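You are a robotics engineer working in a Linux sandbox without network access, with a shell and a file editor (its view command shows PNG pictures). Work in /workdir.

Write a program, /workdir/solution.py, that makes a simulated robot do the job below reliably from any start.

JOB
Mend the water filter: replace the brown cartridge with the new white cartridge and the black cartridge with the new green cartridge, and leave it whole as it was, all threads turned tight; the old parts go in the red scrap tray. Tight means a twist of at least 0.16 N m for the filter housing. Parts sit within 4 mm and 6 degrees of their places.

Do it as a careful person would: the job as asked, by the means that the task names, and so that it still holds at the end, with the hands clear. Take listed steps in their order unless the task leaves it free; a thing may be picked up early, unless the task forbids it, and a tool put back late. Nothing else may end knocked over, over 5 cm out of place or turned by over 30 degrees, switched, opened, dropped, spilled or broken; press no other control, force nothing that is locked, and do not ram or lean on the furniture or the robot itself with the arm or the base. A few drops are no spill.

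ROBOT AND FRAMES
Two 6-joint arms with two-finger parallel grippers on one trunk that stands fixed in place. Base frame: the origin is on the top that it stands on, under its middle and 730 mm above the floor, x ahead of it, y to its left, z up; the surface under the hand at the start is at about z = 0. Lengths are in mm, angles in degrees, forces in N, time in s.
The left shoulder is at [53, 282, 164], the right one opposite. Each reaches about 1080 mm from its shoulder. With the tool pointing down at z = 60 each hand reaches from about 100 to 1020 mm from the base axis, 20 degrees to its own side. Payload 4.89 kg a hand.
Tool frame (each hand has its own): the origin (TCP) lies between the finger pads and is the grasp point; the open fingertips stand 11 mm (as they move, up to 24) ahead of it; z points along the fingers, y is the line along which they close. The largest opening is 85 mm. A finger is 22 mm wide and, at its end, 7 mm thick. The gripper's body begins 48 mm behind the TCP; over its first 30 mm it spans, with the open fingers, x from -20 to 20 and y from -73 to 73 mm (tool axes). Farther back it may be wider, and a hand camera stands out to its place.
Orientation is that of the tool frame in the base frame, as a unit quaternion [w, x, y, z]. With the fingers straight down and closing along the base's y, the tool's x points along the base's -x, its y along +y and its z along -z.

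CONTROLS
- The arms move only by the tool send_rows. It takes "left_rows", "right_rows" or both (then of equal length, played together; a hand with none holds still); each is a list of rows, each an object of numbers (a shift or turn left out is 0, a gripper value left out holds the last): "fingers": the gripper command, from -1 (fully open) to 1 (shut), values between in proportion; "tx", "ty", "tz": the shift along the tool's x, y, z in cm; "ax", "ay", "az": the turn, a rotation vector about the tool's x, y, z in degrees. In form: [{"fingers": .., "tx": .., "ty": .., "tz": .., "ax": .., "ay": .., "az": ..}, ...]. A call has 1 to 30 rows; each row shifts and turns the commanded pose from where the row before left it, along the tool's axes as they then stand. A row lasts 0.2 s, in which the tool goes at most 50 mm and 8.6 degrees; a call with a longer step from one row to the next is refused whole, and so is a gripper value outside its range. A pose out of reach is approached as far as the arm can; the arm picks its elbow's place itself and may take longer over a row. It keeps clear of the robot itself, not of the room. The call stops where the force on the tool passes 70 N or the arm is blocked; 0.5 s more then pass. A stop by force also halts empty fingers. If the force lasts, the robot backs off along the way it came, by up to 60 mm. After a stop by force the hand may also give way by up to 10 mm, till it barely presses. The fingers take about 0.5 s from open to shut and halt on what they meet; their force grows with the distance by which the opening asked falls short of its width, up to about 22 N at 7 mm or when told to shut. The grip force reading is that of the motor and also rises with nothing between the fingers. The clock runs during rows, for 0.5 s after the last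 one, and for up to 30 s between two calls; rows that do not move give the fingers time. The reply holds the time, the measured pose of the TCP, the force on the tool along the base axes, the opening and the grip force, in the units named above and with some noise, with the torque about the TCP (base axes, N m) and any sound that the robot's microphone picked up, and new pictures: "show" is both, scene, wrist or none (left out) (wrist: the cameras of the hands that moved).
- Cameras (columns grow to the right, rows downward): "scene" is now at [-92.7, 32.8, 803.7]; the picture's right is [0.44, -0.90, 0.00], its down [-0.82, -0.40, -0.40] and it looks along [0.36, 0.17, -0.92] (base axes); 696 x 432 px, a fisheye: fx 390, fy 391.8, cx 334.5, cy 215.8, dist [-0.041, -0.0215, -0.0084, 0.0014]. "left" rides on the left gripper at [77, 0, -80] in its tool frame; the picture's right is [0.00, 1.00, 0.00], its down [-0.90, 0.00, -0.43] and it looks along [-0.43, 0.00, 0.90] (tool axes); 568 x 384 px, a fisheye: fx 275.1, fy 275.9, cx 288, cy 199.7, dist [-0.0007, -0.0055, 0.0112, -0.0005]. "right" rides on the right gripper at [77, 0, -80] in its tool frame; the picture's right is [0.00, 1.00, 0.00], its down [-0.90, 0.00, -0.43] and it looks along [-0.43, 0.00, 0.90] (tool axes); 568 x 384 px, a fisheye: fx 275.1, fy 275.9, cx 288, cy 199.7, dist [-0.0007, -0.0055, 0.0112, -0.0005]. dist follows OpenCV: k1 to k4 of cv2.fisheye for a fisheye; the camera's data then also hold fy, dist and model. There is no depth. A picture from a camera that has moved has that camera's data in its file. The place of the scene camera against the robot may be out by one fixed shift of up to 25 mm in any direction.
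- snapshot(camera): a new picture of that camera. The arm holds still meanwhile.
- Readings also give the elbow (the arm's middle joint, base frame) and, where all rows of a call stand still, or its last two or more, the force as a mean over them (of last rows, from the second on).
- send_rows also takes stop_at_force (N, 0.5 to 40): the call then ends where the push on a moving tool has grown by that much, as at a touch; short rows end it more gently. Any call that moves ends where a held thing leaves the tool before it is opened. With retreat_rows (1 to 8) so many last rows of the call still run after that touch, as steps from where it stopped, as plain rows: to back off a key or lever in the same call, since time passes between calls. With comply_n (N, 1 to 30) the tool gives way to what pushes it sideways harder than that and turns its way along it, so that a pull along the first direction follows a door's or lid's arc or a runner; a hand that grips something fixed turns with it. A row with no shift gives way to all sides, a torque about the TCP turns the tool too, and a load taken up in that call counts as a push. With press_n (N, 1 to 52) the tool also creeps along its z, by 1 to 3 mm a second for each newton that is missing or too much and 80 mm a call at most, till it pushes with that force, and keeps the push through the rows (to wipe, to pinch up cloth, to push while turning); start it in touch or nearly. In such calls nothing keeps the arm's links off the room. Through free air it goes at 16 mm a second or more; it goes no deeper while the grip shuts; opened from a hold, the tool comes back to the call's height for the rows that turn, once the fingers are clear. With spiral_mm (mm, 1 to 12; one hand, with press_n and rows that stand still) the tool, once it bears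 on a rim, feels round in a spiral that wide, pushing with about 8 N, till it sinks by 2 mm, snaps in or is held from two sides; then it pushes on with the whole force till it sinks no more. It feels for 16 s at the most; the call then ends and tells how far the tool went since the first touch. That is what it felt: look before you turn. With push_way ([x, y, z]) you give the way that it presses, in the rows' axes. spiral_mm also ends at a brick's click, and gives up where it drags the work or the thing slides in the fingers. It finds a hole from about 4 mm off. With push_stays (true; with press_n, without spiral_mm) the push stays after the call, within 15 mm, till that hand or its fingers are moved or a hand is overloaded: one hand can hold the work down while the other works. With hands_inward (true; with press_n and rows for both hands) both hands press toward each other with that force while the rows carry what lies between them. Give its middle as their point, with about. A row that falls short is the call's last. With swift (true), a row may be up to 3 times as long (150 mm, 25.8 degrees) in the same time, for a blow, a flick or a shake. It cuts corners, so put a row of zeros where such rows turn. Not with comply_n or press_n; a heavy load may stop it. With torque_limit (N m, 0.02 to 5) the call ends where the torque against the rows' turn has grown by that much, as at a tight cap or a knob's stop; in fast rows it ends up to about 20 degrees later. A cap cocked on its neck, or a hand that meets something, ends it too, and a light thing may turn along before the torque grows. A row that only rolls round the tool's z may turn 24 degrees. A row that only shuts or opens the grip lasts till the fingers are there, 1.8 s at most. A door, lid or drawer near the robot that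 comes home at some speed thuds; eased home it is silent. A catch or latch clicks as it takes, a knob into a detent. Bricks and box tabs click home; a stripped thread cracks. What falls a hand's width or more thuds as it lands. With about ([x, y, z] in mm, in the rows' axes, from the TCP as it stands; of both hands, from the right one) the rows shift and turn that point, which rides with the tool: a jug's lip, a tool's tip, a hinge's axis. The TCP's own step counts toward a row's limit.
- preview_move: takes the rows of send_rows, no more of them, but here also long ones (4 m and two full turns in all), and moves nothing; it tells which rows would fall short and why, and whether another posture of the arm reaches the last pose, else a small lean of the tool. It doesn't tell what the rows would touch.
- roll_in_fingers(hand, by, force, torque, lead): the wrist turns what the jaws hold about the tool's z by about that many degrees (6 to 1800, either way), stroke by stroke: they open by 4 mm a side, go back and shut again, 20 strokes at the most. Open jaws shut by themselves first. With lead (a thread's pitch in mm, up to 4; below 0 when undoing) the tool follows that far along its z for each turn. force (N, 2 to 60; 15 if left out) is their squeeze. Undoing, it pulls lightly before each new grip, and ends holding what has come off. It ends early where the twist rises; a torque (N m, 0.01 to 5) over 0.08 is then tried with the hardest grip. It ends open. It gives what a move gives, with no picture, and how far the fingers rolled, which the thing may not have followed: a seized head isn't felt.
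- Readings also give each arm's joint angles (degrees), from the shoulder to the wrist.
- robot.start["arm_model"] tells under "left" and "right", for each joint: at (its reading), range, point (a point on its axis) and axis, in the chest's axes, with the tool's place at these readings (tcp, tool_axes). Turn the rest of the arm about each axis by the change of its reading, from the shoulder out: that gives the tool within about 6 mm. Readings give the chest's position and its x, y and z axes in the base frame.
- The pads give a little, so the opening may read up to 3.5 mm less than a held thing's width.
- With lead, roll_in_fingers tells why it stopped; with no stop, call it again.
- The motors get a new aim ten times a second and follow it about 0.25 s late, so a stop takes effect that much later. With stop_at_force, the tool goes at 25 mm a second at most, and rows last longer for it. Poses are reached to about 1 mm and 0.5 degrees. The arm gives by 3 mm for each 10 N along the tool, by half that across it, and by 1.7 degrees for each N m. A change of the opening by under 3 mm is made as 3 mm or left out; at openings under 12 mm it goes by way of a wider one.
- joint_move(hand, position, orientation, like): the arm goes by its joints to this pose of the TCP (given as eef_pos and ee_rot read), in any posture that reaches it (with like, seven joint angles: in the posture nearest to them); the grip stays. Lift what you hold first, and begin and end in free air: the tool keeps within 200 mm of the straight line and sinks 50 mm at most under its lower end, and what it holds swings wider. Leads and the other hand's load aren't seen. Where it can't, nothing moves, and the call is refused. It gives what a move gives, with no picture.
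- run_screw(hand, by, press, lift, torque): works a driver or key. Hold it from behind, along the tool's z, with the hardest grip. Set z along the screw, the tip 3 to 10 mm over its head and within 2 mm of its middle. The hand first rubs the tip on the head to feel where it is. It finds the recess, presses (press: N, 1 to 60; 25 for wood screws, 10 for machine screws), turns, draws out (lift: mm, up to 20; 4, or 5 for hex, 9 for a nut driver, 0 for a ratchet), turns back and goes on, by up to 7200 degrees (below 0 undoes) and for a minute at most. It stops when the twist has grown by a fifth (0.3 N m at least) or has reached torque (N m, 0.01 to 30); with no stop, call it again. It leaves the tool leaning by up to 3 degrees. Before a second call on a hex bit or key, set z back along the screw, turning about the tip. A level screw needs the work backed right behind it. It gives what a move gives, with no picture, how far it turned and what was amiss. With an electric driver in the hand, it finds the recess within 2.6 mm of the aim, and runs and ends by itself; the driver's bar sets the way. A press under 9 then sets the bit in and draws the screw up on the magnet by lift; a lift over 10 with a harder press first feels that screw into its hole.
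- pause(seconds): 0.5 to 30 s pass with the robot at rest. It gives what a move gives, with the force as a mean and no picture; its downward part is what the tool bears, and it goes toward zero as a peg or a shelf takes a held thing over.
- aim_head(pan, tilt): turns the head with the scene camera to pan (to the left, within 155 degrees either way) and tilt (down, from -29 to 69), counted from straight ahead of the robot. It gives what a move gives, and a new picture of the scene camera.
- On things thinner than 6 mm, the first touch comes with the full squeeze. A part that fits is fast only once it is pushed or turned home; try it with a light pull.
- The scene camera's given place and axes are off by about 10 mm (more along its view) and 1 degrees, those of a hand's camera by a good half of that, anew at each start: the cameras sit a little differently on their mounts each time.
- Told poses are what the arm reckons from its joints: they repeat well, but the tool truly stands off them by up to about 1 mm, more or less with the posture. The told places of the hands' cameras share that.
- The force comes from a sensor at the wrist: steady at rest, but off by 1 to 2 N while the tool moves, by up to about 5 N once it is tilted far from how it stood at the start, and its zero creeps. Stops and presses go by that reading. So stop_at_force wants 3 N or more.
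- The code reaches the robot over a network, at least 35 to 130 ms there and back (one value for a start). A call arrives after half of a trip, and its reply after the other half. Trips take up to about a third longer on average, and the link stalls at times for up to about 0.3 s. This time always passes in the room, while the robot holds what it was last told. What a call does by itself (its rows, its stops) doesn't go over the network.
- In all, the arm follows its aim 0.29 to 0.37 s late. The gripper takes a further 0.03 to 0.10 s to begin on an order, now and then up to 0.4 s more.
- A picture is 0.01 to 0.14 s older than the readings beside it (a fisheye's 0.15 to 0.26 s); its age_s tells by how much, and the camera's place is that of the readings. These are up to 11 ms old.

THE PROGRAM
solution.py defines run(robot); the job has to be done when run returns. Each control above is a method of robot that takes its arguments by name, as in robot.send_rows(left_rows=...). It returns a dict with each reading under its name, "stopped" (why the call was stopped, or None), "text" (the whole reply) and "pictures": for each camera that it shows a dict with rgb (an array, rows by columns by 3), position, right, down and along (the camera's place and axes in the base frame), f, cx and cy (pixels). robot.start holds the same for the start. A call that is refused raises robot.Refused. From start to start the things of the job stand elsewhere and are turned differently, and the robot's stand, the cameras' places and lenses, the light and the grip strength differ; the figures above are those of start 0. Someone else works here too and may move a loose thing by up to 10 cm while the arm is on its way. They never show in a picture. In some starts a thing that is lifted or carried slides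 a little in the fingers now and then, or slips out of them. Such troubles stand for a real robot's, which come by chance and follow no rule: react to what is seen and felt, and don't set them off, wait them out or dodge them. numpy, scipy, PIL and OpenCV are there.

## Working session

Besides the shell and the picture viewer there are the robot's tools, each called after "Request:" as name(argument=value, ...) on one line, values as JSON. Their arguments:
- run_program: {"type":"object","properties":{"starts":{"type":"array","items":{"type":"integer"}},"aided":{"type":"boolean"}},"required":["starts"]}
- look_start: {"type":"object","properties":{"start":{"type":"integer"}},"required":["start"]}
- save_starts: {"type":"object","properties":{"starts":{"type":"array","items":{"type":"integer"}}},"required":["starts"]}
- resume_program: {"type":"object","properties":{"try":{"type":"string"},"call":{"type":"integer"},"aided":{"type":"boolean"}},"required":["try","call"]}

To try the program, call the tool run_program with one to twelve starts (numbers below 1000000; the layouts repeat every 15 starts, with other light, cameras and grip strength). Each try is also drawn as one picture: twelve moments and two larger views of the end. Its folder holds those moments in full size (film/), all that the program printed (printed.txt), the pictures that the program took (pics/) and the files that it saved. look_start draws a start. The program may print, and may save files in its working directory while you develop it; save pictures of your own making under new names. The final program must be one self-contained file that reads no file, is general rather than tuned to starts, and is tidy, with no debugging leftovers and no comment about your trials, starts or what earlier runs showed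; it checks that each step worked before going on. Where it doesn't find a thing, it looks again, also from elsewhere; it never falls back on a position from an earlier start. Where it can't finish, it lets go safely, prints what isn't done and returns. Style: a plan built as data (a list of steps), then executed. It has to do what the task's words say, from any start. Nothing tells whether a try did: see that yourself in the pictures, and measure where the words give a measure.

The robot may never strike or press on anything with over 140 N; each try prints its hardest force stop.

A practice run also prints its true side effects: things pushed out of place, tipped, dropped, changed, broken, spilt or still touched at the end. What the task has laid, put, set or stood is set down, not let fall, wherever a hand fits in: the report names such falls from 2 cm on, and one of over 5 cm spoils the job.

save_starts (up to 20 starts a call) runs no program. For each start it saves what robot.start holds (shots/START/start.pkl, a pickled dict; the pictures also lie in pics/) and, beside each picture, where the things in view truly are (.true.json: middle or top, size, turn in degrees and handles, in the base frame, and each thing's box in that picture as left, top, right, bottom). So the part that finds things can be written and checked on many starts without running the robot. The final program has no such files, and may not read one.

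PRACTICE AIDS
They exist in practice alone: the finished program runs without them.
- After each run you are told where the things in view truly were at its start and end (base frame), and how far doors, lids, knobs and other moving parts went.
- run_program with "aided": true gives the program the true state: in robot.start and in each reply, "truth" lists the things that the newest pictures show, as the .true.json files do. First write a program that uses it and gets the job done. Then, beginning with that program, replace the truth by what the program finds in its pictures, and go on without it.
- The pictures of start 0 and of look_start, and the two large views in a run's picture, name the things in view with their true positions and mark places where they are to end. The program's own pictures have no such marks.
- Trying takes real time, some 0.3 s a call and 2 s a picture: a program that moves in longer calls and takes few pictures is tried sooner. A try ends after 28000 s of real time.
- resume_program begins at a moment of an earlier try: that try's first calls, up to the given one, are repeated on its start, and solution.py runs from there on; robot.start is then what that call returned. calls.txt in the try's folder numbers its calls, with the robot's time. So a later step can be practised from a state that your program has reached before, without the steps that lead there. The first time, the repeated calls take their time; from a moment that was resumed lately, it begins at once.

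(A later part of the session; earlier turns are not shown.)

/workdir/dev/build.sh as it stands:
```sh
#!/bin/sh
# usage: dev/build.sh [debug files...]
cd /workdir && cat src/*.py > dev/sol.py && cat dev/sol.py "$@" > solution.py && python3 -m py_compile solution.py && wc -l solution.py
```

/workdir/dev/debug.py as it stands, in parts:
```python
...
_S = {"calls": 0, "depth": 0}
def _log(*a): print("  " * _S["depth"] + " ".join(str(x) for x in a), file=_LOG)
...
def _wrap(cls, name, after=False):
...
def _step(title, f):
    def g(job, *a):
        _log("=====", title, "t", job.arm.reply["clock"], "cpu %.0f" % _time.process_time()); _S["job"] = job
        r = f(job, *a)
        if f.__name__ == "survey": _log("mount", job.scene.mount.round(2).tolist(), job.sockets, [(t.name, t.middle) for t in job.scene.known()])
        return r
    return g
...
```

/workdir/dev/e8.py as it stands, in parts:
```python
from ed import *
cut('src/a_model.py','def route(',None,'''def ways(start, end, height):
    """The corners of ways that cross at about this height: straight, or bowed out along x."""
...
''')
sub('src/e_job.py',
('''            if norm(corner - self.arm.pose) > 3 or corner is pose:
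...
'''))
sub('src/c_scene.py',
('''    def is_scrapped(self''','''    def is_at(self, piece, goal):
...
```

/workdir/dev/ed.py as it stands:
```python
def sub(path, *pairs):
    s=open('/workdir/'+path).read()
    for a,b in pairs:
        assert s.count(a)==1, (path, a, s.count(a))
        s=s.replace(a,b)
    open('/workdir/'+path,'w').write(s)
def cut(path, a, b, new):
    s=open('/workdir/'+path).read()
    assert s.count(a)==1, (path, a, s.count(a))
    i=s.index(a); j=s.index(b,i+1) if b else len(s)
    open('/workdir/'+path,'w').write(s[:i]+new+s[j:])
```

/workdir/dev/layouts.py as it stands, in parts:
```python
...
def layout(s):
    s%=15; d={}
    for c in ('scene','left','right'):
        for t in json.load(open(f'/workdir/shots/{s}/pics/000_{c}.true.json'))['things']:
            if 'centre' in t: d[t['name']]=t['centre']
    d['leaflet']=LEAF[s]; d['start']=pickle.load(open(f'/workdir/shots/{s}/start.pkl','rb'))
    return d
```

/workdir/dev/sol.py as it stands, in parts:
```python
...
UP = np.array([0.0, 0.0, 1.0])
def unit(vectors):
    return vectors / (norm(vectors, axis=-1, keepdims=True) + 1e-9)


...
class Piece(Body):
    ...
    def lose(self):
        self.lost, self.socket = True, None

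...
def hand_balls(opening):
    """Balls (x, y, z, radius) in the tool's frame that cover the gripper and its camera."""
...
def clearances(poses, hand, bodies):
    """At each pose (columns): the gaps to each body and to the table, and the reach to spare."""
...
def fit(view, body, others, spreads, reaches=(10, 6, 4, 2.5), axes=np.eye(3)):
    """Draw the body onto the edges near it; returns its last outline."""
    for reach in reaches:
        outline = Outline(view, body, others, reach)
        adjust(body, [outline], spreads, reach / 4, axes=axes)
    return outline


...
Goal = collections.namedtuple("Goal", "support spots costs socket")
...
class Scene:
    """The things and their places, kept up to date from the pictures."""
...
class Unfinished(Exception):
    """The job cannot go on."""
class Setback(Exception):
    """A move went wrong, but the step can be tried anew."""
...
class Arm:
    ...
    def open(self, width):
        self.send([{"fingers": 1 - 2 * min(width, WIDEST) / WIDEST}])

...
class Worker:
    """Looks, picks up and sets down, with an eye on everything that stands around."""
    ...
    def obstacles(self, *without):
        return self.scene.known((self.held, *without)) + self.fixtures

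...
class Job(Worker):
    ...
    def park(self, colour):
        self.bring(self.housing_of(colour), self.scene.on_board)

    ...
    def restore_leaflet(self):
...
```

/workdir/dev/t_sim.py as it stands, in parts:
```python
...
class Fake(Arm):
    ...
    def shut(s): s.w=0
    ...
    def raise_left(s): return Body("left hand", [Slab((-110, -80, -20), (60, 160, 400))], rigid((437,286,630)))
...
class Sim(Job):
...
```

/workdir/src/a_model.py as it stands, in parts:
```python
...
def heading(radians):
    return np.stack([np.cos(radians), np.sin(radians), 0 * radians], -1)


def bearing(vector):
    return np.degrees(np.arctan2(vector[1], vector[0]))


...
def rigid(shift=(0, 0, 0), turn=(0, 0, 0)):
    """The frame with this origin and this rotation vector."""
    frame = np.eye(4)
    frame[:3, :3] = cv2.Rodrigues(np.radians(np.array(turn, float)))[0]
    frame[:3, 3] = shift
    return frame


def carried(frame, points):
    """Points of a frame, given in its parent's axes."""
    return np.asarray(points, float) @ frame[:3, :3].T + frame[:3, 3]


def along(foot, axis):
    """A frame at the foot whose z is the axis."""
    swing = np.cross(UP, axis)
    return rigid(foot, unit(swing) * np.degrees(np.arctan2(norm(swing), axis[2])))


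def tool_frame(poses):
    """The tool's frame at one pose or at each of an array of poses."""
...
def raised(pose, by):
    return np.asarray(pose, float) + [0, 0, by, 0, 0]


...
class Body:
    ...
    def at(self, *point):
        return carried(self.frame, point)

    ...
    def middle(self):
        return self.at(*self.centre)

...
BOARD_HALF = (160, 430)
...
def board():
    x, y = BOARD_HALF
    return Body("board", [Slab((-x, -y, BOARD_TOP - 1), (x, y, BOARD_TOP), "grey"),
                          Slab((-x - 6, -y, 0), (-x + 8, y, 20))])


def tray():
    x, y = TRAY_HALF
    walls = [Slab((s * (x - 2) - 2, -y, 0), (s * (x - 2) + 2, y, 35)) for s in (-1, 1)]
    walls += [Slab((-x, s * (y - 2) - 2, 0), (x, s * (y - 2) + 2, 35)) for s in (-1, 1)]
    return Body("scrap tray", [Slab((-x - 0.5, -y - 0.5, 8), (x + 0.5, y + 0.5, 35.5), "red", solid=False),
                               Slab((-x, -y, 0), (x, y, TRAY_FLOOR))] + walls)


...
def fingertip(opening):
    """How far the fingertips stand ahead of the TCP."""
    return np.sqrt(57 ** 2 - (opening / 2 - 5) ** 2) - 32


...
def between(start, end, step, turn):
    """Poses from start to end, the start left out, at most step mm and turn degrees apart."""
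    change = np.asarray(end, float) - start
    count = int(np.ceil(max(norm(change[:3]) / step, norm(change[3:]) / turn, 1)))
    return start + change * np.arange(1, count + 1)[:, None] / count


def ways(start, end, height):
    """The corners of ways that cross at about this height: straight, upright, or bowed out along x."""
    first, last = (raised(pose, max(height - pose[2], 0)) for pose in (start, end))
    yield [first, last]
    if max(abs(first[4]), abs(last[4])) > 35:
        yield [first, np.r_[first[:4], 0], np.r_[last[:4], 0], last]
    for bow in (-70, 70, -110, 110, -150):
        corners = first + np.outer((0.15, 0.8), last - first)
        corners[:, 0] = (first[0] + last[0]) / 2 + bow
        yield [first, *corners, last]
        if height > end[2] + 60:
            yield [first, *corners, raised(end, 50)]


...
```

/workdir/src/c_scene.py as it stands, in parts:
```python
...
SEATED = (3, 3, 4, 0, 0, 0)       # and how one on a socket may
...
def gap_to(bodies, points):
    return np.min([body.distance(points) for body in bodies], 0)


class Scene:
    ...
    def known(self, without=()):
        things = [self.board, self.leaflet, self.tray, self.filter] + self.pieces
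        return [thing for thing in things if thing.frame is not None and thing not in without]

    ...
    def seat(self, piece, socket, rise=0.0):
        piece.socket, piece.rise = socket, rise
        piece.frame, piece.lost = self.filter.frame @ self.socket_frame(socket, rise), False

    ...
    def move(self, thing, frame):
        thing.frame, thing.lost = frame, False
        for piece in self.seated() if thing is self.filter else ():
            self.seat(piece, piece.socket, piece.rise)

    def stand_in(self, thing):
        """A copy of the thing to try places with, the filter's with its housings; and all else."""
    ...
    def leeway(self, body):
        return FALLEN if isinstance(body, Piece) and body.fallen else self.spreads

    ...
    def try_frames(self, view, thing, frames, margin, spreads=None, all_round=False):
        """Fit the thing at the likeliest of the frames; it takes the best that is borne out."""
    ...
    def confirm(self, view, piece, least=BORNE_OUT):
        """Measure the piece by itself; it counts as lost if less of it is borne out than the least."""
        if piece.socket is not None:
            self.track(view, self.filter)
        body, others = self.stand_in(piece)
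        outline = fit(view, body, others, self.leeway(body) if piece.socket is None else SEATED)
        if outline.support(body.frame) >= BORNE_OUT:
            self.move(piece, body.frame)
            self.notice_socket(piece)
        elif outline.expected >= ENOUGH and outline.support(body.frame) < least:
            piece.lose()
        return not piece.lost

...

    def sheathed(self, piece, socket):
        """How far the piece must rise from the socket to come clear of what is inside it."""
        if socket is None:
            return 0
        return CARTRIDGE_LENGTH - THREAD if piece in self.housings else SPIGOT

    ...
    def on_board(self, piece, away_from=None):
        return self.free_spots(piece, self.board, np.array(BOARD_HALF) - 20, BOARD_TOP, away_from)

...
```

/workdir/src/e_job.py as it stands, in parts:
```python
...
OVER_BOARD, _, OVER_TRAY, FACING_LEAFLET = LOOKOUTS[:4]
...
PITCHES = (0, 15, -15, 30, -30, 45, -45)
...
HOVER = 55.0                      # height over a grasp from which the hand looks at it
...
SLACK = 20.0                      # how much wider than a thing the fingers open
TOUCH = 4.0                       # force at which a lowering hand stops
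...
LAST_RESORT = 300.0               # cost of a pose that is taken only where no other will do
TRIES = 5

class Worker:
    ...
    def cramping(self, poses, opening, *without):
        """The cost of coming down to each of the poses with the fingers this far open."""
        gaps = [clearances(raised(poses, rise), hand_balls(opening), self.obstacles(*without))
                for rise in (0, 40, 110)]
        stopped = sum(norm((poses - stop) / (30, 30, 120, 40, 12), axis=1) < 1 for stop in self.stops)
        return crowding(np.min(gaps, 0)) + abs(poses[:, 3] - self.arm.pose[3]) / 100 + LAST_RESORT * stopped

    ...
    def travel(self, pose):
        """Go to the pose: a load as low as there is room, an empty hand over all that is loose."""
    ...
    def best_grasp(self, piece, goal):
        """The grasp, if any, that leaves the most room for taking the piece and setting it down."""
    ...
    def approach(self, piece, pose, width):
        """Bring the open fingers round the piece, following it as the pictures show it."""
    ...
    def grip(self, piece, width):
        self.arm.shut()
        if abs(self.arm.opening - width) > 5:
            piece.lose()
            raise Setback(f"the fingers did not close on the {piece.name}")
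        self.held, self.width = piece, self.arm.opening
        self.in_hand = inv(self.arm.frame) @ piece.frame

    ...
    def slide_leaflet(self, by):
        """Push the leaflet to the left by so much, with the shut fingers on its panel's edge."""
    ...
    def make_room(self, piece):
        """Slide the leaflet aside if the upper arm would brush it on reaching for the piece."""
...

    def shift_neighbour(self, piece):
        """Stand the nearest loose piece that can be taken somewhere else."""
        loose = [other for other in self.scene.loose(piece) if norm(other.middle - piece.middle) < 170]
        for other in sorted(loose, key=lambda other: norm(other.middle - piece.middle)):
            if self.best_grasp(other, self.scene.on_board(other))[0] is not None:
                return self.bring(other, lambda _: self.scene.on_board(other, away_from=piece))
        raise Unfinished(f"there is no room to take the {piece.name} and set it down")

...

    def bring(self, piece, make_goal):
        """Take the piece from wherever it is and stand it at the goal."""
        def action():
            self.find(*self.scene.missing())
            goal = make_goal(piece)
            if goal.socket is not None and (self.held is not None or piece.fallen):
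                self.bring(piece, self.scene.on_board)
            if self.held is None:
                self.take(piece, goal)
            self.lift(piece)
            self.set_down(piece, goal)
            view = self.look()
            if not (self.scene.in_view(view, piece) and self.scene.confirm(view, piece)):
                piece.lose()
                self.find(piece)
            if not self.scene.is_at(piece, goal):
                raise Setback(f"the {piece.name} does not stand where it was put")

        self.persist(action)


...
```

```bash
cd /workdir; for s in 71 76; do grep -B12 -A3 "######## drop housing 2" runs/029_start$s/log.txt | cut -c1-170; echo; done
```

```text
    confirm housing 2 True n104 s0.82 [475.3  34.3 117.1] d [ 1.7 -0.2  0.2] err [ 0.3 -0.7 -0.9] tilt 0 lean 0.0 rise 6.1
  GRIP housing 2 43.0
    > t418.0 1  [ 475.    34.6  187.2 -109.7   -0. ] F [-3.4  0.5  1.6] T -0.040 w 42.4  
  > t422.5 19  [ 475.3   34.9  190.6 -189.8   -0.2] F [ 0.1  0.8 -0.5] T -0.030 w 42.4  
  PULLS_FREE
    > t425.8 8 {'stop_at_force': 5} [ 474.8   34.8  199.5 -189.9   -0.2] F [-0.6  0.8 -0.3] T -0.030 w 42.4  
  LIFT housing 2
    > t430.6 15  [ 475.3   34.4  315.  -189.9   -0.2] F [-0.3  0.  -0.9] T -0.030 w 42.4  
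    > t431.6 picture [ 475.3   34.4  314.8 -189.9   -0.2]
    track_held housing 2 None n84 s0.88 (still n81 s0.83) [474.8  33.7 244.7] d [0. 0. 0.] err [-0.2 -0.3 -0.3] tilt 0 lean 0.4 rise 9.2
  SET_DOWN housing 2 Goal
    TRAVEL [ 538.9 -286.7  173.1  150.    -0. ]
      ######## drop housing 2 foot [542.8   1.5 166.4]
      > t433.9 5  [ 560.6   -5.7  295.6 -192.5   -0.2] F [-0.2  0.9  1.3] T -0.030 w 56.0  ['heard: thud']
      > t434.9 2  [ 560.3   -5.7  295.7 -192.5   -0. ] F [-0.3  0.8  1.1] T -0.030 w 56.0  ['heard: thud, thud']
    !! travel Setback the housing 2 slipped out of the fingers

    confirm housing 2 True n99 s0.84 [474.8  34.8 117.3] d [0.9 0.4 0.3] err [-0.2 -0.2 -0.7] tilt 0 lean 0.0 rise 6.3
  GRIP housing 2 43.0
    > t410.6 1  [ 474.3   35.1  187.3 -109.6   -0.1] F [-1.  -0.1  0.7] T 0.010 w 42.4  
  > t415.1 19  [ 474.7   35.1  190.8 -189.2   -0.2] F [-0.7  0.1 -1. ] T -0.010 w 42.4  
  PULLS_FREE
    > t418.5 8 {'stop_at_force': 5} [ 474.7   34.9  198.9 -189.3   -0.1] F [-0.2 -0.1 -1.2] T -0.010 w 42.4  
  LIFT housing 2
    > t423.3 15  [ 474.6   35.   314.8 -189.3   -0.1] F [-0.3  0.3 -1.4] T -0.020 w 42.4  
    > t424.4 picture [ 474.6   35.   315.  -189.3   -0.1]
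    track_held housing 2 None n82 s0.85 (still n82 s0.79) [474.4  34.5 245. ] d [0. 0. 0.] err [-0.6  0.5  0. ] tilt 0 lean 0.0 rise 9.4
  SET_DOWN housing 2 Goal
    TRAVEL [ 543.4 -210.2  173.   165.    -0.1]
      ######## drop housing 2 foot [509.2  22.  174.3]
      > t426.3 3  [ 526.6   15.7  303.2 -189.8   -0.2] F [0.1 0.2 0.6] T 0.000 w 56.4  
      > t428.4 2  [ 526.6   15.5  303.1 -190.3   -0.2] F [ 0.1 -0.3  0.6] T 0.000 w 56.4  ['heard: thud, thud']
    !! travel Setback the housing 2 slipped out of the fingers
```

```bash
cd /workdir; ls dev; grep -l resume dev/*.py; sed -n '/######## drop black/,$p' runs/029_start72/log.txt | grep -v "^ *> t" | cut -c1-170 | head -60
```

```text
base.py
build.sh
debug.py
e1.py
e2.py
e3.py
e4.py
e5.py
e6.py
e7.py
e8.py
ed.py
layouts.py
load.py
measure.py
mont.py
ov.py
ov2.py
replay.py
sol.py
t1.py
t_black.py
t_blk.py
t_board.py
t_false.py
t_find.py
t_held.py
t_leaf.py
t_leaf2.py
t_leaf3.py
t_leaf4.py
t_lean.py
t_lean2.py
t_lean3.py
t_lie.py
t_lie2.py
t_mix.py
t_park.py
t_plan.py
t_plan2.py
t_plan3.py
t_push.py
t_rand.py
t_reg.py
t_reg2.py
t_res.py
t_rev.py
t_room.py
t_safe.py
t_show.py
t_sim.py
t_sup.py
t_survey.py
t_vis.py
t_way.py
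t_way2.py
t_x.py
vis.py
x_drops.py
x_mishap.py
x_stuck.py
x_tight.py
      ######## drop black cartridge foot [371.3 206.  144. ]
    !! travel Setback the black cartridge slipped out of the fingers
  !! set_down Setback the black cartridge slipped out of the fingers
  BACK_OFF
    RELEASE
  FIND black cartridge
    search View black cartridge -> True cpu 3.1
       @@ (array([386.6, 134.3,  51.8]), 65) truth [([387.0, 135.0, 46.0], 69)]
  best_grasp black cartridge Goal -> (None, 38) cpu 14.1
  best_grasp green cartridge Goal -> ([379.1  92.5  91.   45.    0. ], 38) cpu 1.1
  BRING green cartridge function
    FIND
    best_grasp green cartridge Goal -> ([379.1  92.5  91.   45.    0. ], 38) cpu 1.1
    APPROACH green cartridge [379.1  92.5  91.   45.    0. ] 38
      TRAVEL [379.1  92.5 146.   45.    0. ]
      track green cartridge True n122 s0.59 [375.3  88.4  59.5] d [-3.8 -4.2  0. ] err [-0.7 -1.6 -1.5] tilt 5 lean 0.0 rise -36.0
      confirm green cartridge True n123 s0.59 [375.3  88.4  59.5] d [-0.  0.  0.] err [-0.7 -1.6 -1.5] tilt 5 lean 0.0 rise -36.0
      confirm green cartridge True n132 s0.53 [374.9  88.1  59.5] d [-0.4 -0.2  0. ] err [-1.1 -1.9 -1.5] tilt 5 lean 0.0 rise -36.0
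    GRIP green cartridge 38
    LIFT green cartridge
      track_held green cartridge None n88 s0.42 (still n75 s0.39) [375.2  89.   91.5] d [0.2 0.6 4.2] err [-0.8 -1.   2.5] tilt 5 lean 5.5 rise -36.0
    SET_DOWN green cartridge Goal
      TRAVEL [ 395.3 -197.   115.    45.     5.4]
      track_held green cartridge None n71 s0.88 (still n76 s0.84) [ 392.2 -198.    88.6] d [0. 0. 0.] err [-0.8 -1.   3.6] tilt 1 lean 0.3 rise -36.0
      LOWER [ 395.3 -197.    87.    45.     5.4] 25.0 ()
      RELEASE
    confirm green cartridge True n120 s0.85 [ 394.3 -197.6   59.5] d [0.4 0.4 0. ] err [ 0.3 -0.6 -0.5] tilt 0 lean 0.0 rise -36.0
  BACK_OFF
    RELEASE
  FIND
  best_grasp black cartridge Goal -> (None, 38) cpu 24.6
!! bring Unfinished there is no room to take the black cartridge and set it down
LET_GO_SAFELY
  RELEASE
  BACK_OFF
    RELEASE
  FIND leaflet
  TRAVEL [430. -60. 430.   0.   5.]
END cpu 84
```

```bash
cd /workdir; awk '/######## drop housing 2/{n++} n==2' runs/029_start83/log.txt | grep -v "^ *> t" | grep -v "search View" | cut -c1-175 | head -75
```

```text
      ######## drop housing 2 foot [ 330.9 -183.1  106.7]
    !! travel Setback the housing 2 slipped out of the fingers
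  !! set_down Setback the housing 2 slipped out of the fingers
  BACK_OFF
    RELEASE
  FIND housing 2
       @@ False truth [([324.0, -381.0, 48.0], 101)]
    TRAVEL [ 407.  -237.9  240.   -90.     0. ]
       @@ False truth [([324.0, -381.0, 48.0], 101)]
    TRAVEL [ 337.  -307.9  240.     0.     0. ]
       @@ False truth [([324.0, -381.0, 48.0], 101)]
    TRAVEL [ 407.  -342.9  240.    90.     0. ]
       @@ False truth [([324.0, -381.0, 48.0], 101)]
    TRAVEL [430. -60. 430.   0.   5.]
       @@ (array([ 326.6, -388.4,   41.1]), 102) truth [([324.0, -381.0, 48.0], 101)]
  BRING housing 2 method
    FIND
    SLIDE_LEAFLET 60
      TRAVEL [ 224.9 -288.1  110.   -15.    45. ]
      TRAVEL [380.   0. 430.   0.  25.]
      FIND leaflet
           @@ (array([186.2,  24.1,   0. ]), 0) truth [([185.0, 23.0, 133.0], 0)]
    best_grasp housing 2 Goal -> ([ 326.6 -388.4   41.1  -33.5   45. ], 58) cpu 3.5
    APPROACH housing 2 [ 326.6 -388.4   41.1  -33.5   45. ] 58
      TRAVEL [ 326.6 -388.4   96.1  -33.5   45. ]
      track housing 2 False n63 s0.44 [ 326.6 -388.4   41.1] d [0. 0. 0.] err [ 2.6 -7.4 -6.9] tilt 101 lean 101.9 rise 6.1
         @@ False truth [([324.0, -381.0, 48.0], 101)]
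      confirm housing 2 False n63 s0.44 [ 326.6 -388.4   41.1] d [0. 0. 0.] err [ 2.6 -7.4 -6.9] tilt 101 lean 101.9 rise 6.1
    !! approach Setback the housing 2 is not where it was
    BACK_OFF
      RELEASE
    FIND housing 2
         @@ False truth [([324.0, -381.0, 48.0], 101)]
      TRAVEL [ 326.6 -318.4  240.   -90.     0. ]
         @@ False truth [([324.0, -381.0, 48.0], 101)]
      TRAVEL [ 256.6 -388.4  240.     0.     0. ]
         @@ False truth [([324.0, -381.0, 48.0], 101)]
      TRAVEL [ 326.6 -458.4  240.    90.     0. ]
         @@ False truth [([324.0, -381.0, 48.0], 101)]
      TRAVEL [430. -60. 430.   0.   5.]
         @@ (array([ 326.7, -387.9,   41.5]), 102) truth [([324.0, -381.0, 48.0], 101)]
    best_grasp housing 2 Goal -> ([ 326.7 -387.9   41.5  -33.5   45. ], 58) cpu 3.0
    APPROACH housing 2 [ 326.7 -387.9   41.5  -33.5   45. ] 58
      TRAVEL [ 326.7 -387.9   96.5  -33.5   45. ]
      track housing 2 False n66 s0.49 [ 326.7 -387.9   41.5] d [0. 0. 0.] err [ 2.7 -6.9 -6.5] tilt 101 lean 102.0 rise 6.6
         @@ False truth [([324.0, -381.0, 48.0], 101)]
      confirm housing 2 False n66 s0.49 [ 326.7 -387.9   41.5] d [0. 0. 0.] err [ 2.7 -6.9 -6.5] tilt 101 lean 102.0 rise 6.6
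    !! approach Setback the housing 2 is not where it was
    BACK_OFF
      RELEASE
    FIND housing 2
         @@ False truth [([324.0, -381.0, 48.0], 101)]
      TRAVEL [ 326.7 -317.9  240.   -90.     0. ]
         @@ False truth [([324.0, -381.0, 48.0], 101)]
      TRAVEL [ 256.7 -387.9  240.     0.     0. ]
         @@ False truth [([324.0, -381.0, 48.0], 101)]
      TRAVEL [ 326.7 -457.9  240.    90.     0. ]
         @@ False truth [([324.0, -381.0, 48.0], 101)]
      TRAVEL [430. -60. 430.   0.   5.]
         @@ (array([ 326.8, -387.8,   41.5]), 102) truth [([324.0, -381.0, 48.0], 101)]
    best_grasp housing 2 Goal -> ([ 326.8 -387.8   41.5  -33.6   45. ], 58) cpu 3.4
    APPROACH housing 2 [ 326.8 -387.8   41.5  -33.6   45. ] 58
      TRAVEL [ 326.8 -387.8   96.5  -33.6   45. ]
      track housing 2 False n61 s0.44 [ 326.8 -387.8   41.5] d [0. 0. 0.] err [ 2.8 -6.8 -6.5] tilt 101 lean 102.2 rise 6.9
         @@ False truth [([324.0, -381.0, 48.0], 101)]
      confirm housing 2 False n61 s0.44 [ 326.8 -387.8   41.5] d [0. 0. 0.] err [ 2.8 -6.8 -6.5] tilt 101 lean 102.2 rise 6.9
    !! approach Setback the housing 2 is not where it was
    BACK_OFF
      RELEASE
    FIND housing 2
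         @@ False truth [([324.0, -381.0, 48.0], 101)]
      TRAVEL [ 326.8 -317.8  240.   -90.     0. ]
         @@ False truth [([324.0, -381.0, 48.0], 101)]
      TRAVEL [ 256.8 -387.8  240.     0.     0. ]
         @@ False truth [([324.0, -381.0, 48.0], 101)]
```

```bash
cd /workdir; cat dev/x_stuck.py | cut -c1-200; echo ----; cat dev/replay.py | cut -c1-200 | head -30; echo ----; tail -22 runs/029_start81/calls.txt | cut -c1-150; cat dev/t_show.py | cut -c1-200
```

```text
def run(robot):
    arm = Arm(robot)
    def H():
        arm.rest(show="wrist")
        T = [t for t in arm.reply["truth"] if t["name"] == "filter housing"]
        t = min(T, key=lambda t: norm(np.array(t["centre"][:2]) - arm.pose[:2]))
        return t["centre"], t["yaw"], t["tilt"]
    print("start", H(), arm.force, arm.opening, arm.pose.round(1))
    start = arm.pose.copy()
    out = []
    for k in range(20):
        arm.move(raised(arm.pose, 0.3)); arm.rest(); out.append((round(float(arm.frame[2, 3] - start[2]), 1), float(arm.force[2])))
        if arm.force[2] < -12: break
    print("pull", out, H())
    arm.move(raised(start, -1), step=1); arm.rest()
    print("down", H(), arm.force)
    idle = arm.steady_twist()
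    for k in range(3):
        arm.turn(15, 15, LEAD)
        print("ccw", round(arm.steady_twist() - idle, 2), H(), arm.force)
    for k in range(3):
        arm.turn(-15, 15, LEAD)
    arm.open(63); arm.rest(); arm.rest(); print("let go", H()); arm.shut()
    for k in range(3):
        arm.turn(15, 15, LEAD)
        print("ccw", round(arm.steady_twist() - idle, 2), H(), arm.force)
----
from vis import *
import pickle
def load_run(run):
    V=pickle.load(open(f'/workdir/runs/{run}/views.pkl','rb')); P=run_pics(run)[1:]
    assert len(V)==len(P),(len(V),len(P))
    for v,p in zip(V,P): v['view']=View(p,gripper(v['opening'],v['tool']),v['mount'])
    return V
def scene_at(v):
    sc=Scene(); sc.mount=v['mount']; sc.spreads=RESTING
    for c in ('brown','white','black','green'): sc.cartridges[c]=cartridge(c)
    for t in [sc.board,sc.leaflet,sc.tray,sc.filter]+sc.pieces:
        if t.name in v['things']:
            t.frame,s,r=v['things'][t.name]; t.frame=t.frame.copy(); t.lost=False
            if isinstance(t,Piece): t.socket,t.rise=s,r
    return sc
----
273 512.0 s send_rows
274 514.4 s send_rows
275 515.6 s send_rows
276 516.8 s send_rows
277 518.0 s send_rows
278 519.3 s send_rows
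279 520.3 s send_rows
280 521.6 s send_rows
281 523.9 s send_rows
282 525.0 s send_rows
283 526.0 s send_rows
284 527.6 s send_rows
285 532.3 s send_rows
286 535.9 s send_rows
287 542.1 s send_rows
288 543.6 s send_rows
289 545.0 s send_rows
290 548.1 s send_rows
291 549.1 s send_rows
292 550.4 s send_rows
293 552.4 s send_rows
294 553.4 s send_rows
"""usage: run:t:name ... -> pics/m.png with the fitted outline"""
from replay import *
imgs=[]; cache={}
for a in sys.argv[1:]:
    run,t,name=a.split(':')
    if run not in cache: cache[run]=load_run(run)
    v=min(cache[run],key=lambda v:abs(v['t']-float(t))); sc=scene_at(v)
    p=[x for x in sc.known() if x.name.startswith(name)][0]; b,o=sc.stand_in(p)
    O=fit(v['view'],b,o,RESTING if getattr(p,'socket',None) is None else (3,3,4,0,0,0)); print(a,O.expected,round(O.support(b.frame),2),round(O.share_in_view,2),b.middle)
    im=draw(v['view'],[(b,o)],2); imgs.append(im[:,168:-168])
save(imgs,2)
```

```bash
cd /workdir; python3 - <<'E'
import sys; sys.path.insert(0,'dev')
from ed import *
sub('src/a_model.py',("for bow in (-70, 70, -110, 110, -150):","for bow in (-70, -110, -150, 70, 110):"),
('''    """The corners of ways that cross at about this height: straight, upright, or bowed out along x."""
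''','''    """The corners of ways that cross at about this height: straight, upright, or bowed out along x.

    Those that bow towards the robot come first, since they keep a load from the table's far edge.
    """
'''))
sub('src/c_scene.py',('''        body, others = self.stand_in(piece)
        outline = fit(view, body, others, self.leeway(body) if piece.socket is None else SEATED)
''','''        elif piece.fallen:
            shifts = itertools.product(range(-12, 13, 4), repeat=3)
            self.try_frames(view, piece, np.array([rigid(shift) for shift in shifts]) @ piece.frame, 4)
        body, others = self.stand_in(piece)
        outline = fit(view, body, others, self.leeway(body) if piece.socket is None else SEATED)
'''),
('''    def sheathed(self, piece, socket):
''','''    def has_room(self, piece, shift):
        """Whether the piece, pushed along by the shift, would be well on the board and meet nothing."""
        gaps = [(gap_to(self.known([piece]), balls[:, :3]) - balls[:, 3]).min()
                for balls in (piece.balls(piece.frame), piece.balls(rigid(shift) @ piece.frame))]
        place = carried(inv(self.board.frame), piece.middle + shift)[:2]
        return gaps[1] > min(gaps[0], 0) - 4 and np.all(abs(place) < np.array(BOARD_HALF) - 25)

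    def sheathed(self, piece, socket):
'''))
cut('src/e_job.py','    def shift_neighbour(self, piece):','    def bring(self','''    def shoves(self, piece):
        """The pushes that would bring a fallen piece within grasp: cost, first and last pose."""
        twin = copy.copy(piece)
        for quarter in range(4):
            yaw = bearing(piece.axis) + 90 * quarter
            way = np.r_[heading(np.radians(yaw)), 0, 0]
            behind = piece.middle - ((piece.radius if quarter % 2 else piece.length / 2) + 30) * way[:3]
            poses = np.array([(*behind, turn, pitch) for turn in yaw % 90 + np.arange(-180, 91, 90)
                              for pitch in PITCHES])
            poses[:, :3] -= (fingertip(0) - 5) * tool_frame(poses)[:, :3, 2]
            costs = self.cramping(poses, 0)
            for distance in range(20, 261, 20):
                ends = poses + (distance + 20) * way
                costs = np.maximum(costs, self.cramping(ends, 0, piece))
                if not (np.isfinite(costs.min()) and self.scene.has_room(piece, distance * way[:3])):
                    break
                twin.frame = rigid(distance * way[:3]) @ piece.frame
                grasps, _, width = self.grasps(twin)
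                cost = distance + costs.min() + self.cramping(grasps, width + SLACK, piece).min()
                if np.isfinite(cost):
                    yield cost, poses[costs.argmin()], ends[costs.argmin()]

    def work_free(self, piece):
        """Push a fallen piece into the open, or else stand the nearest loose one somewhere else."""
        shoves = list(self.shoves(piece)) if piece.fallen else []
        if shoves:
            _, first, last = min(shoves, key=lambda shove: shove[0])
            self.arm.shut()
            self.travel(first)
            self.arm.move(last, step=4, stop_at_force=TOUCH)
            self.arm.move(raised(between(self.arm.pose, first, 10, 1)[0], HOVER), step=12)
            return
        loose = [other for other in self.scene.loose(piece) if norm(other.middle - piece.middle) < 170]
        for other in sorted(loose, key=lambda other: norm(other.middle - piece.middle)):
            if self.best_grasp(other, self.scene.on_board(other))[0] is not None:
                return self.bring(other, lambda _: self.scene.on_board(other, away_from=piece))
        raise Unfinished(f"there is no room to take the {piece.name} and set it down")

    def take(self, piece, goal):
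        self.make_room(piece)
        pose, width = self.best_grasp(piece, goal)
        if pose is None:
            self.work_free(piece)
            piece.lost = piece.socket is None
            raise Setback(f"there was no room to take the {piece.name}")
        self.approach(piece, pose, width)
        self.grip(piece, width)

''')
sub('src/e_job.py',('''            if goal.socket is not None and (self.held is not None or piece.fallen):
                self.bring(piece, self.scene.on_board)
''','''            if goal.support is not self.scene.board and (self.held is not None or piece.fallen):
                self.bring(piece, self.scene.on_board)
                goal = make_goal(piece)
'''))
E
dev/build.sh >/dev/null; cat > dev/t_shove.py <<'E'
"""lying pieces near the filter: share that can be gripped at once, after a shove, not at all"""
from t_sim import *
def case(k):
    rng=np.random.default_rng(k); d=layout(k); j=Sim(d); sc=j.scene; j.title=''
    j.fixtures.append(j.arm.raise_left()); j.arm.pose=OVER_BOARD.copy()
    s=int(rng.integers(2)); h=sc.housings[s]
    if s==1:
        sc.move(sc.cartridges['brown'],rigid(sc.tray.at(-20,-10,4))); sc.cartridges['brown'].socket=None; sc.seat(sc.cartridges['white'],0)
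    p=h
    if rng.random()<0.5:
        g=sc.on_board(h); h.socket=None; sc.move(h,rigid(sc.board.at(*g.spots[0]))); p=sc.cartridges[('brown','black')[s]]
    p.socket=None
    while True:
        a=rng.choice([rng.uniform(0,7),rng.choice([-1,1])*np.pi/2+rng.normal(0,0.2)]); q=sc.filter.at(rng.choice([-1,1])*rng.uniform(65,125),rng.uniform(-170,150),0)[:2]; ax=heading(np.array(a))
        p.frame=along(np.r_[q,12+p.radius]-ax*p.length/2,ax); B=p.balls(p.frame)
        if all((o.distance(B[:,:3])-B[:,3]).min()>-1.5 for o in sc.known([p])): break
    t=time.process_time(); poses,_,w=j.grasps(p); res='direct'
    if not np.isfinite(j.cramping(poses,w+SLACK,p,sc.leaflet)).any():
        S=list(j.shoves(p)); res='NONE'
        if S: c,a_,b_=min(S,key=lambda s:s[0]); res=f'shove {c:.0f} {a_.round()} {(b_-a_)[:2].round()}'
    return f'{k} {p.name[:9]} {(q-sc.filter.middle[:2]).round()} {np.degrees(a)%180:.0f} {res} {time.process_time()-t:.0f}s'
if __name__=='__main__':
    R=[case(k) for k in range(*map(int,sys.argv[1:]))]
    print('\n'.join(r for r in R if 'direct' not in r)); print('direct',sum('direct' in r for r in R),'of',len(R))
E
cd dev; timeout 550 python3 t_shove.py 0 70
```

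```text
1 housing 1 [ 97. -64.] 93 NONE 1s
3 black car [82. 38.] 78 shove 382 [ 541. -103.   51.  168.    0.] [17. 78.] 2s
4 housing 2 [-94. -32.] 93 shove 152 [377.  -4.  61.   3.   0.] [   7. -140.] 4s
5 housing 2 [-88. -39.] 95 shove 157 [379.  88.  61.   5.   0.] [  12. -140.] 4s
8 housing 2 [ 87. -79.] 94 NONE 0s
10 black car [73. 50.] 93 NONE 1s
15 housing 2 [ 88. -96.] 92 shove 86 [570.  32.  58.   2.  30.] [  2. -60.] 4s
20 black car [ 81. -73.] 101 NONE 1s
22 black car [-69.  -6.] 92 shove 348 [ 404. -149.   50.    2.  -15.] [ -8. 220.] 3s
25 black car [-77. 147.] 87 shove 195 [389. 105.  50.  -3. -15.] [ 4. 80.] 3s
29 housing 2 [-95. -83.] 98 shove 89 [367. -51.  60. -82. -15.] [ 11. -79.] 4s
33 housing 2 [87. 72.] 90 NONE 1s
35 brown car [ 75. 143.] 96 NONE 0s
38 brown car [ 89. -40.] 89 NONE 0s
51 brown car [78. 88.] 104 NONE 0s
58 housing 2 [ 81. 134.] 86 NONE 1s
63 housing 1 [ 90. -14.] 94 NONE 0s
65 housing 1 [-92. -30.] 97 shove 197 [394. -87.  61.   7.   0.] [-16. 139.] 4s
67 black car [ 91. -71.] 86 shove 248 [572. -59.  51. 176.   0.] [  -8. -100.] 1s
direct 51 of 70
```

```bash
cd /workdir/dev; cat > t_shove2.py <<'E'
from t_shove import *
_s=Worker.shoves
def s(self,piece):
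    names=[b.name for b in self.obstacles()]+['table','reach']
    for quarter in (0,2):
        yaw = bearing(piece.axis) + 90 * quarter
        way = np.r_[heading(np.radians(yaw)), 0, 0]
        behind = piece.middle - (piece.length / 2 + 30) * way[:3]
        poses = np.array([(*behind, turn, pitch) for turn in yaw % 90 + np.arange(-180, 91, 90) for pitch in PITCHES])
        poses[:, :3] -= (fingertip(0) - 5) * tool_frame(poses)[:, :3, 2]
        out=[]
        for d in (0,60,120,180):
            g=clearances(poses+d*way,hand_balls(0),self.obstacles()); g[names.index(piece.name)]=99
            k=g.min(0).argmax(); out.append((d,int(self.scene.has_room(piece,d*way[:3])),poses[k,3:].round().tolist(),names[g[:,k].argmin()][:9],round(g[:,k].min())))
        print('  ',round(way[1]),out)
    return _s(self,piece)
Worker.shoves=s
for k in map(int,sys.argv[1:]): print(case(k))
E
python3 t_shove2.py 1 8 10 20 33 38 63
```

```text
   1 [(0, 1, [-87.0, -15.0], 'leaflet', 20), (60, 1, [-87.0, -30.0], 'board', 19), (120, 1, [93.0, -15.0], 'brown car', 13), (180, 1, [-87.0, -15.0], 'housing 2', 10)]
   -1 [(0, 1, [-87.0, -15.0], 'housing 3', 8), (60, 1, [-87.0, 15.0], 'leaflet', 15), (120, 1, [-87.0, -30.0], 'housing 2', 17), (180, 1, [-87.0, -15.0], 'leaflet', 20)]
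1 housing 1 [ 97. -64.] 93 NONE 1s
   -1 [(0, 1, [-86.0, 45.0], 'green car', -6), (60, 1, [4.0, 15.0], 'green car', 4), (120, 1, [-86.0, 15.0], 'housing 1', 10), (180, 1, [4.0, -15.0], 'leaflet', 20)]
   1 [(0, 1, [-86.0, -15.0], 'leaflet', 21), (60, 0, [-86.0, 15.0], 'leaflet', 10), (120, 0, [94.0, 15.0], 'black car', 5), (180, 0, [-86.0, 30.0], 'green car', -2)]
8 housing 2 [ 87. -79.] 94 NONE 1s
   1 [(0, 1, [3.0, 15.0], 'board', 11), (60, 1, [3.0, 0.0], 'housing 3', 9), (120, 1, [-87.0, 30.0], 'housing 3', 2), (180, 0, [-87.0, 0.0], 'filter', -9)]
   -1 [(0, 1, [-87.0, 0.0], 'housing 3', -10), (60, 1, [-87.0, 15.0], 'housing 3', 4), (120, 1, [3.0, 0.0], 'board', 13), (180, 1, [-87.0, -15.0], 'filter', 10)]
10 black car [73. 50.] 93 NONE 1s
   1 [(0, 1, [-79.0, 0.0], 'board', 13), (60, 0, [-79.0, 30.0], 'board', 9), (120, 0, [101.0, 15.0], 'filter', 6), (180, 0, [11.0, 0.0], 'filter', 1)]
   -1 [(0, 1, [11.0, 0.0], 'filter', 6), (60, 1, [11.0, 30.0], 'leaflet', 7), (120, 1, [-79.0, 15.0], 'board', 11), (180, 1, [-79.0, 0.0], 'board', 13)]
20 black car [ 81. -73.] 101 NONE 1s
   -1 [(0, 1, [-90.0, 15.0], 'filter', 9), (60, 1, [-90.0, -15.0], 'housing 3', 3), (120, 1, [90.0, 0.0], 'housing 3', 9), (180, 1, [-90.0, -30.0], 'black car', 9)]
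   1 [(0, 1, [-90.0, -30.0], 'black car', 5), (60, 1, [-90.0, 0.0], 'black car', 13), (120, 1, [-90.0, -30.0], 'leaflet', 3), (180, 0, [-90.0, 0.0], 'filter', 9)]
33 housing 2 [87. 72.] 90 NONE 1s
   -1 [(0, 1, [-91.0, -45.0], 'green car', -17), (60, 1, [-91.0, 15.0], 'housing 2', 10), (120, 1, [-91.0, 0.0], 'board', 13), (180, 0, [-91.0, 0.0], 'board', 13)]
   1 [(0, 1, [-91.0, 0.0], 'board', 13), (60, 0, [89.0, 0.0], 'board', 13), (120, 0, [-91.0, 30.0], 'green car', 0), (180, 1, [-91.0, -30.0], 'housing 3', -3)]
38 brown car [ 89. -40.] 89 NONE 1s
   1 [(0, 1, [94.0, 30.0], 'leaflet', 9), (60, 1, [-86.0, 0.0], 'leaflet', 9), (120, 1, [-86.0, -15.0], 'housing 2', 0), (180, 1, [-86.0, 15.0], 'housing 2', 8)]
   -1 [(0, 1, [-86.0, 15.0], 'housing 3', 3), (60, 1, [-86.0, -15.0], 'housing 2', 4), (120, 1, [-86.0, 0.0], 'leaflet', 9), (180, 0, [94.0, 30.0], 'leaflet', 10)]
63 housing 1 [ 90. -14.] 94 NONE 1s
```

```bash
cd /workdir; python3 - <<'E'
import sys; sys.path.insert(0,'dev')
from ed import *
cut('src/e_job.py','    def work_free(self, piece):','    def take(self, piece, goal):\n        self.make_room','''    def work_free(self, piece):
        """Push a fallen piece into the open; or else move a loose neighbour, or the leaflet, away."""
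        shoves = list(self.shoves(piece)) if piece.fallen else []
        if shoves:
            _, first, last = min(shoves, key=lambda shove: shove[0])
            self.arm.shut()
            self.travel(first)
            self.arm.move(last, step=4, stop_at_force=TOUCH)
            return self.arm.move(self.arm.pose + 10 * unit(first - last), step=5)
        loose = [other for other in self.scene.loose(piece) if norm(other.middle - piece.middle) < 170]
        for other in sorted(loose, key=lambda other: norm(other.middle - piece.middle)):
            if self.best_grasp(other, self.scene.on_board(other))[0] is not None:
                return self.bring(other, lambda _: self.scene.on_board(other, away_from=piece))
        if piece.fallen and self.leaflet_shift < 70:
            return self.slide_leaflet(120 - self.leaflet_shift)
        raise Unfinished(f"there is no room to take the {piece.name} and set it down")

''')
sub('src/e_job.py',("TRIES = 5","TRIES = 8"))
sub('dev/t_shove.py',("""        S=list(j.shoves(p)); res='NONE'
        if S: c,a_,b_=min(S,key=lambda s:s[0]); res=f'shove {c:.0f} {a_.round()} {(b_-a_)[:2].round()}'
""","""        notes=[]; shoves=j.shoves
        def sh(piece):
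            S=list(shoves(piece))
            if S:
                c,a_,b_=min(S,key=lambda s:s[0]); w=(b_-a_)[:3]; notes.append(f'shove {c:.0f} {a_[3:].round()} {w[:2].round()}')
                old=j.arm.move
                def mv(pose,step=30,**o):
                    if step==4: piece.frame=rigid(w-20*unit(w))@piece.frame; j.arm.move=old
                    return old(pose,step,**o)
                j.arm.move=mv
            return S
        j.shoves=sh; out=io.StringIO()
        with contextlib.redirect_stdout(out):
            try: j.bring(p,sc.on_board); res='ok'
            except Unfinished as e: res='FAIL '+str(e)[:30]
        res+=f" {notes} {[x[0] for x in j.pushes]} tries {out.getvalue().count('again')} "+str({k:v[0] for k,v in j.arm.gaps.items() if v[0]<2})
"""))
E
dev/build.sh >/dev/null; cd dev; (timeout 550 python3 t_shove.py 0 30 > /tmp/a.txt 2>&1 &); timeout 550 python3 t_shove.py 30 70; sleep 20; cat /tmp/a.txt
```

```text
33 housing 2 [87. 72.] 90 ok ['shove 162 [ 0. 30.] [ -1. 140.]'] [120] tries 2 {} 15s
35 brown car [ 75. 143.] 96 ok ['shove 504 [ 6. 30.] [-6. 60.]'] [120] tries 5 {'reach': -4} 19s
38 brown car [ 89. -40.] 89 ok ['shove 174 [179.   0.] [  -3. -120.]'] [] tries 2 {} 17s
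51 brown car [78. 88.] 104 FAIL there is no room to take the b [] [120] tries 1 {} 1s
58 housing 2 [ 81. 134.] 86 ok ['shove 240 [-4. 30.] [ 4. 60.]'] [120] tries 2 {} 7s
63 housing 1 [ 90. -14.] 94 ok ['shove 162 [ 4. 30.] [  10. -140.]'] [120] tries 2 {} 7s
65 housing 1 [-92. -30.] 97 ok ['shove 197 [7. 0.] [-16. 139.]'] [] tries 1 {} 20s
67 black car [ 91. -71.] 86 ok ['shove 248 [176.   0.] [  -8. -100.]'] [100] tries 2 {} 10s
direct 32 of 40
```

```bash
sleep 60; cat /tmp/a.txt; pgrep -af t_shove
```

```text
1 housing 1 [ 97. -64.] 93 ok ['shove 244 [ 3. 30.] [   6. -100.]'] [120] tries 3 {} 25s
3 black car [82. 38.] 78 ok ['shove 382 [168.   0.] [17. 78.]'] [60] tries 2 {} 51s
4 housing 2 [-94. -32.] 93 ok ['shove 152 [3. 0.] [   7. -140.]'] [] tries 1 {} 16s
5 housing 2 [-88. -39.] 95 ok ['shove 157 [5. 0.] [  12. -140.]'] [] tries 1 {} 12s
8 housing 2 [ 87. -79.] 94 ok ['shove 229 [ 4. 30.] [  6. -80.]'] [120] tries 3 {} 9s
10 black car [73. 50.] 93 ok ['shove 315 [ 3. 30.] [  12. -220.]'] [120] tries 2 {} 13s
15 housing 2 [ 88. -96.] 92 ok ['shove 86 [ 2. 30.] [  2. -60.]'] [] tries 1 {} 12s
20 black car [ 81. -73.] 101 ok ['shove 166 [11. 45.] [ 15. -79.]'] [120] tries 2 {} 23s
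22 black car [-69.  -6.] 92 ok ['shove 348 [  2. -15.] [ -8. 220.]'] [] tries 1 {} 6s
25 black car [-77. 147.] 87 ok ['shove 195 [ -3. -15.] [ 4. 80.]'] [] tries 1 {} 9s
29 housing 2 [-95. -83.] 98 ok ['shove 89 [-82. -15.] [ 11. -79.]'] [] tries 1 {} 8s
direct 19 of 30
```

```bash
cd /workdir; cat > dev/x_lay.py <<'E'


# ---- staged: a piece is toppled beside the filter (not part of the final program)
_rng = np.random.default_rng()
def _stage(job):
    sc, arm = job.scene, job.arm
    job.park("brown")
    for n in range(3):
        piece = sc.housings[0] if n % 2 == 0 else sc.cartridges["white"]
        for _ in range(200):
            side, way = _rng.choice([-1, -1, 1]), _rng.choice([-1, 1])
            spot = np.array([side * (48 + piece.radius + _rng.uniform(5, 12)), _rng.uniform(-60, 90) - way * 90, 0])
            foot = sc.filter.at(*spot)
            line = foot + np.outer(np.linspace(-70, 190, 14), (0, way, 0)) + 60 * UP
            top = np.r_[foot + (0, -way * (piece.radius + 25), piece.length + 8), 0, 0]
            goal = Goal(sc.board, carried(inv(sc.board.frame), [foot]), np.zeros(1), None)
            if (gap_to([p for p in sc.loose(piece)], line).min() > 45 and np.isfinite(job.cramping(np.array([top, top + (0, way * 85, 0, 0, 0)]), 0, piece)).all()
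                    and job.best_grasp(piece, goal)[0] is not None): break
        _log("######## stage", piece.name, spot, way)
        job.bring(piece, lambda _: goal)
        arm.shut(); job.travel(top); arm.move(top + (0, way * 85, 0, 0, 0), step=8); arm.move(raised(arm.pose, 90)); arm.open(60)
        piece.lose()
        job.bring(piece, sc.on_board)
        print("recovered", piece.name, spot.round(), way)
    job.restore_leaflet()
PLAN = PLAN[:2] + [("stage", _step("stage", _stage))]
for _n in ("work_free",): _wrap(Worker, _n)
_search = Scene.search
def _xsearch(self, view, thing):
    r = _search(self, view, thing)
    if isinstance(thing, Piece):
        n = "filter housing" if thing in self.housings else thing.name
        T = [(t["centre"], t["tilt"]) for t in _S["reply"].get("truth") or [] if t["name"] == n and (n != "filter housing" or abs(t["centre"][2] - 111) > 1)]
        _log("   @@", r and (thing.middle, round(getattr(thing, "lean", 0)), round(bearing(thing.axis))), "truth", T)
    return r
Scene.search = _xsearch
E
dev/build.sh dev/debug.py dev/x_lay.py
```

```text
1853 solution.py
```

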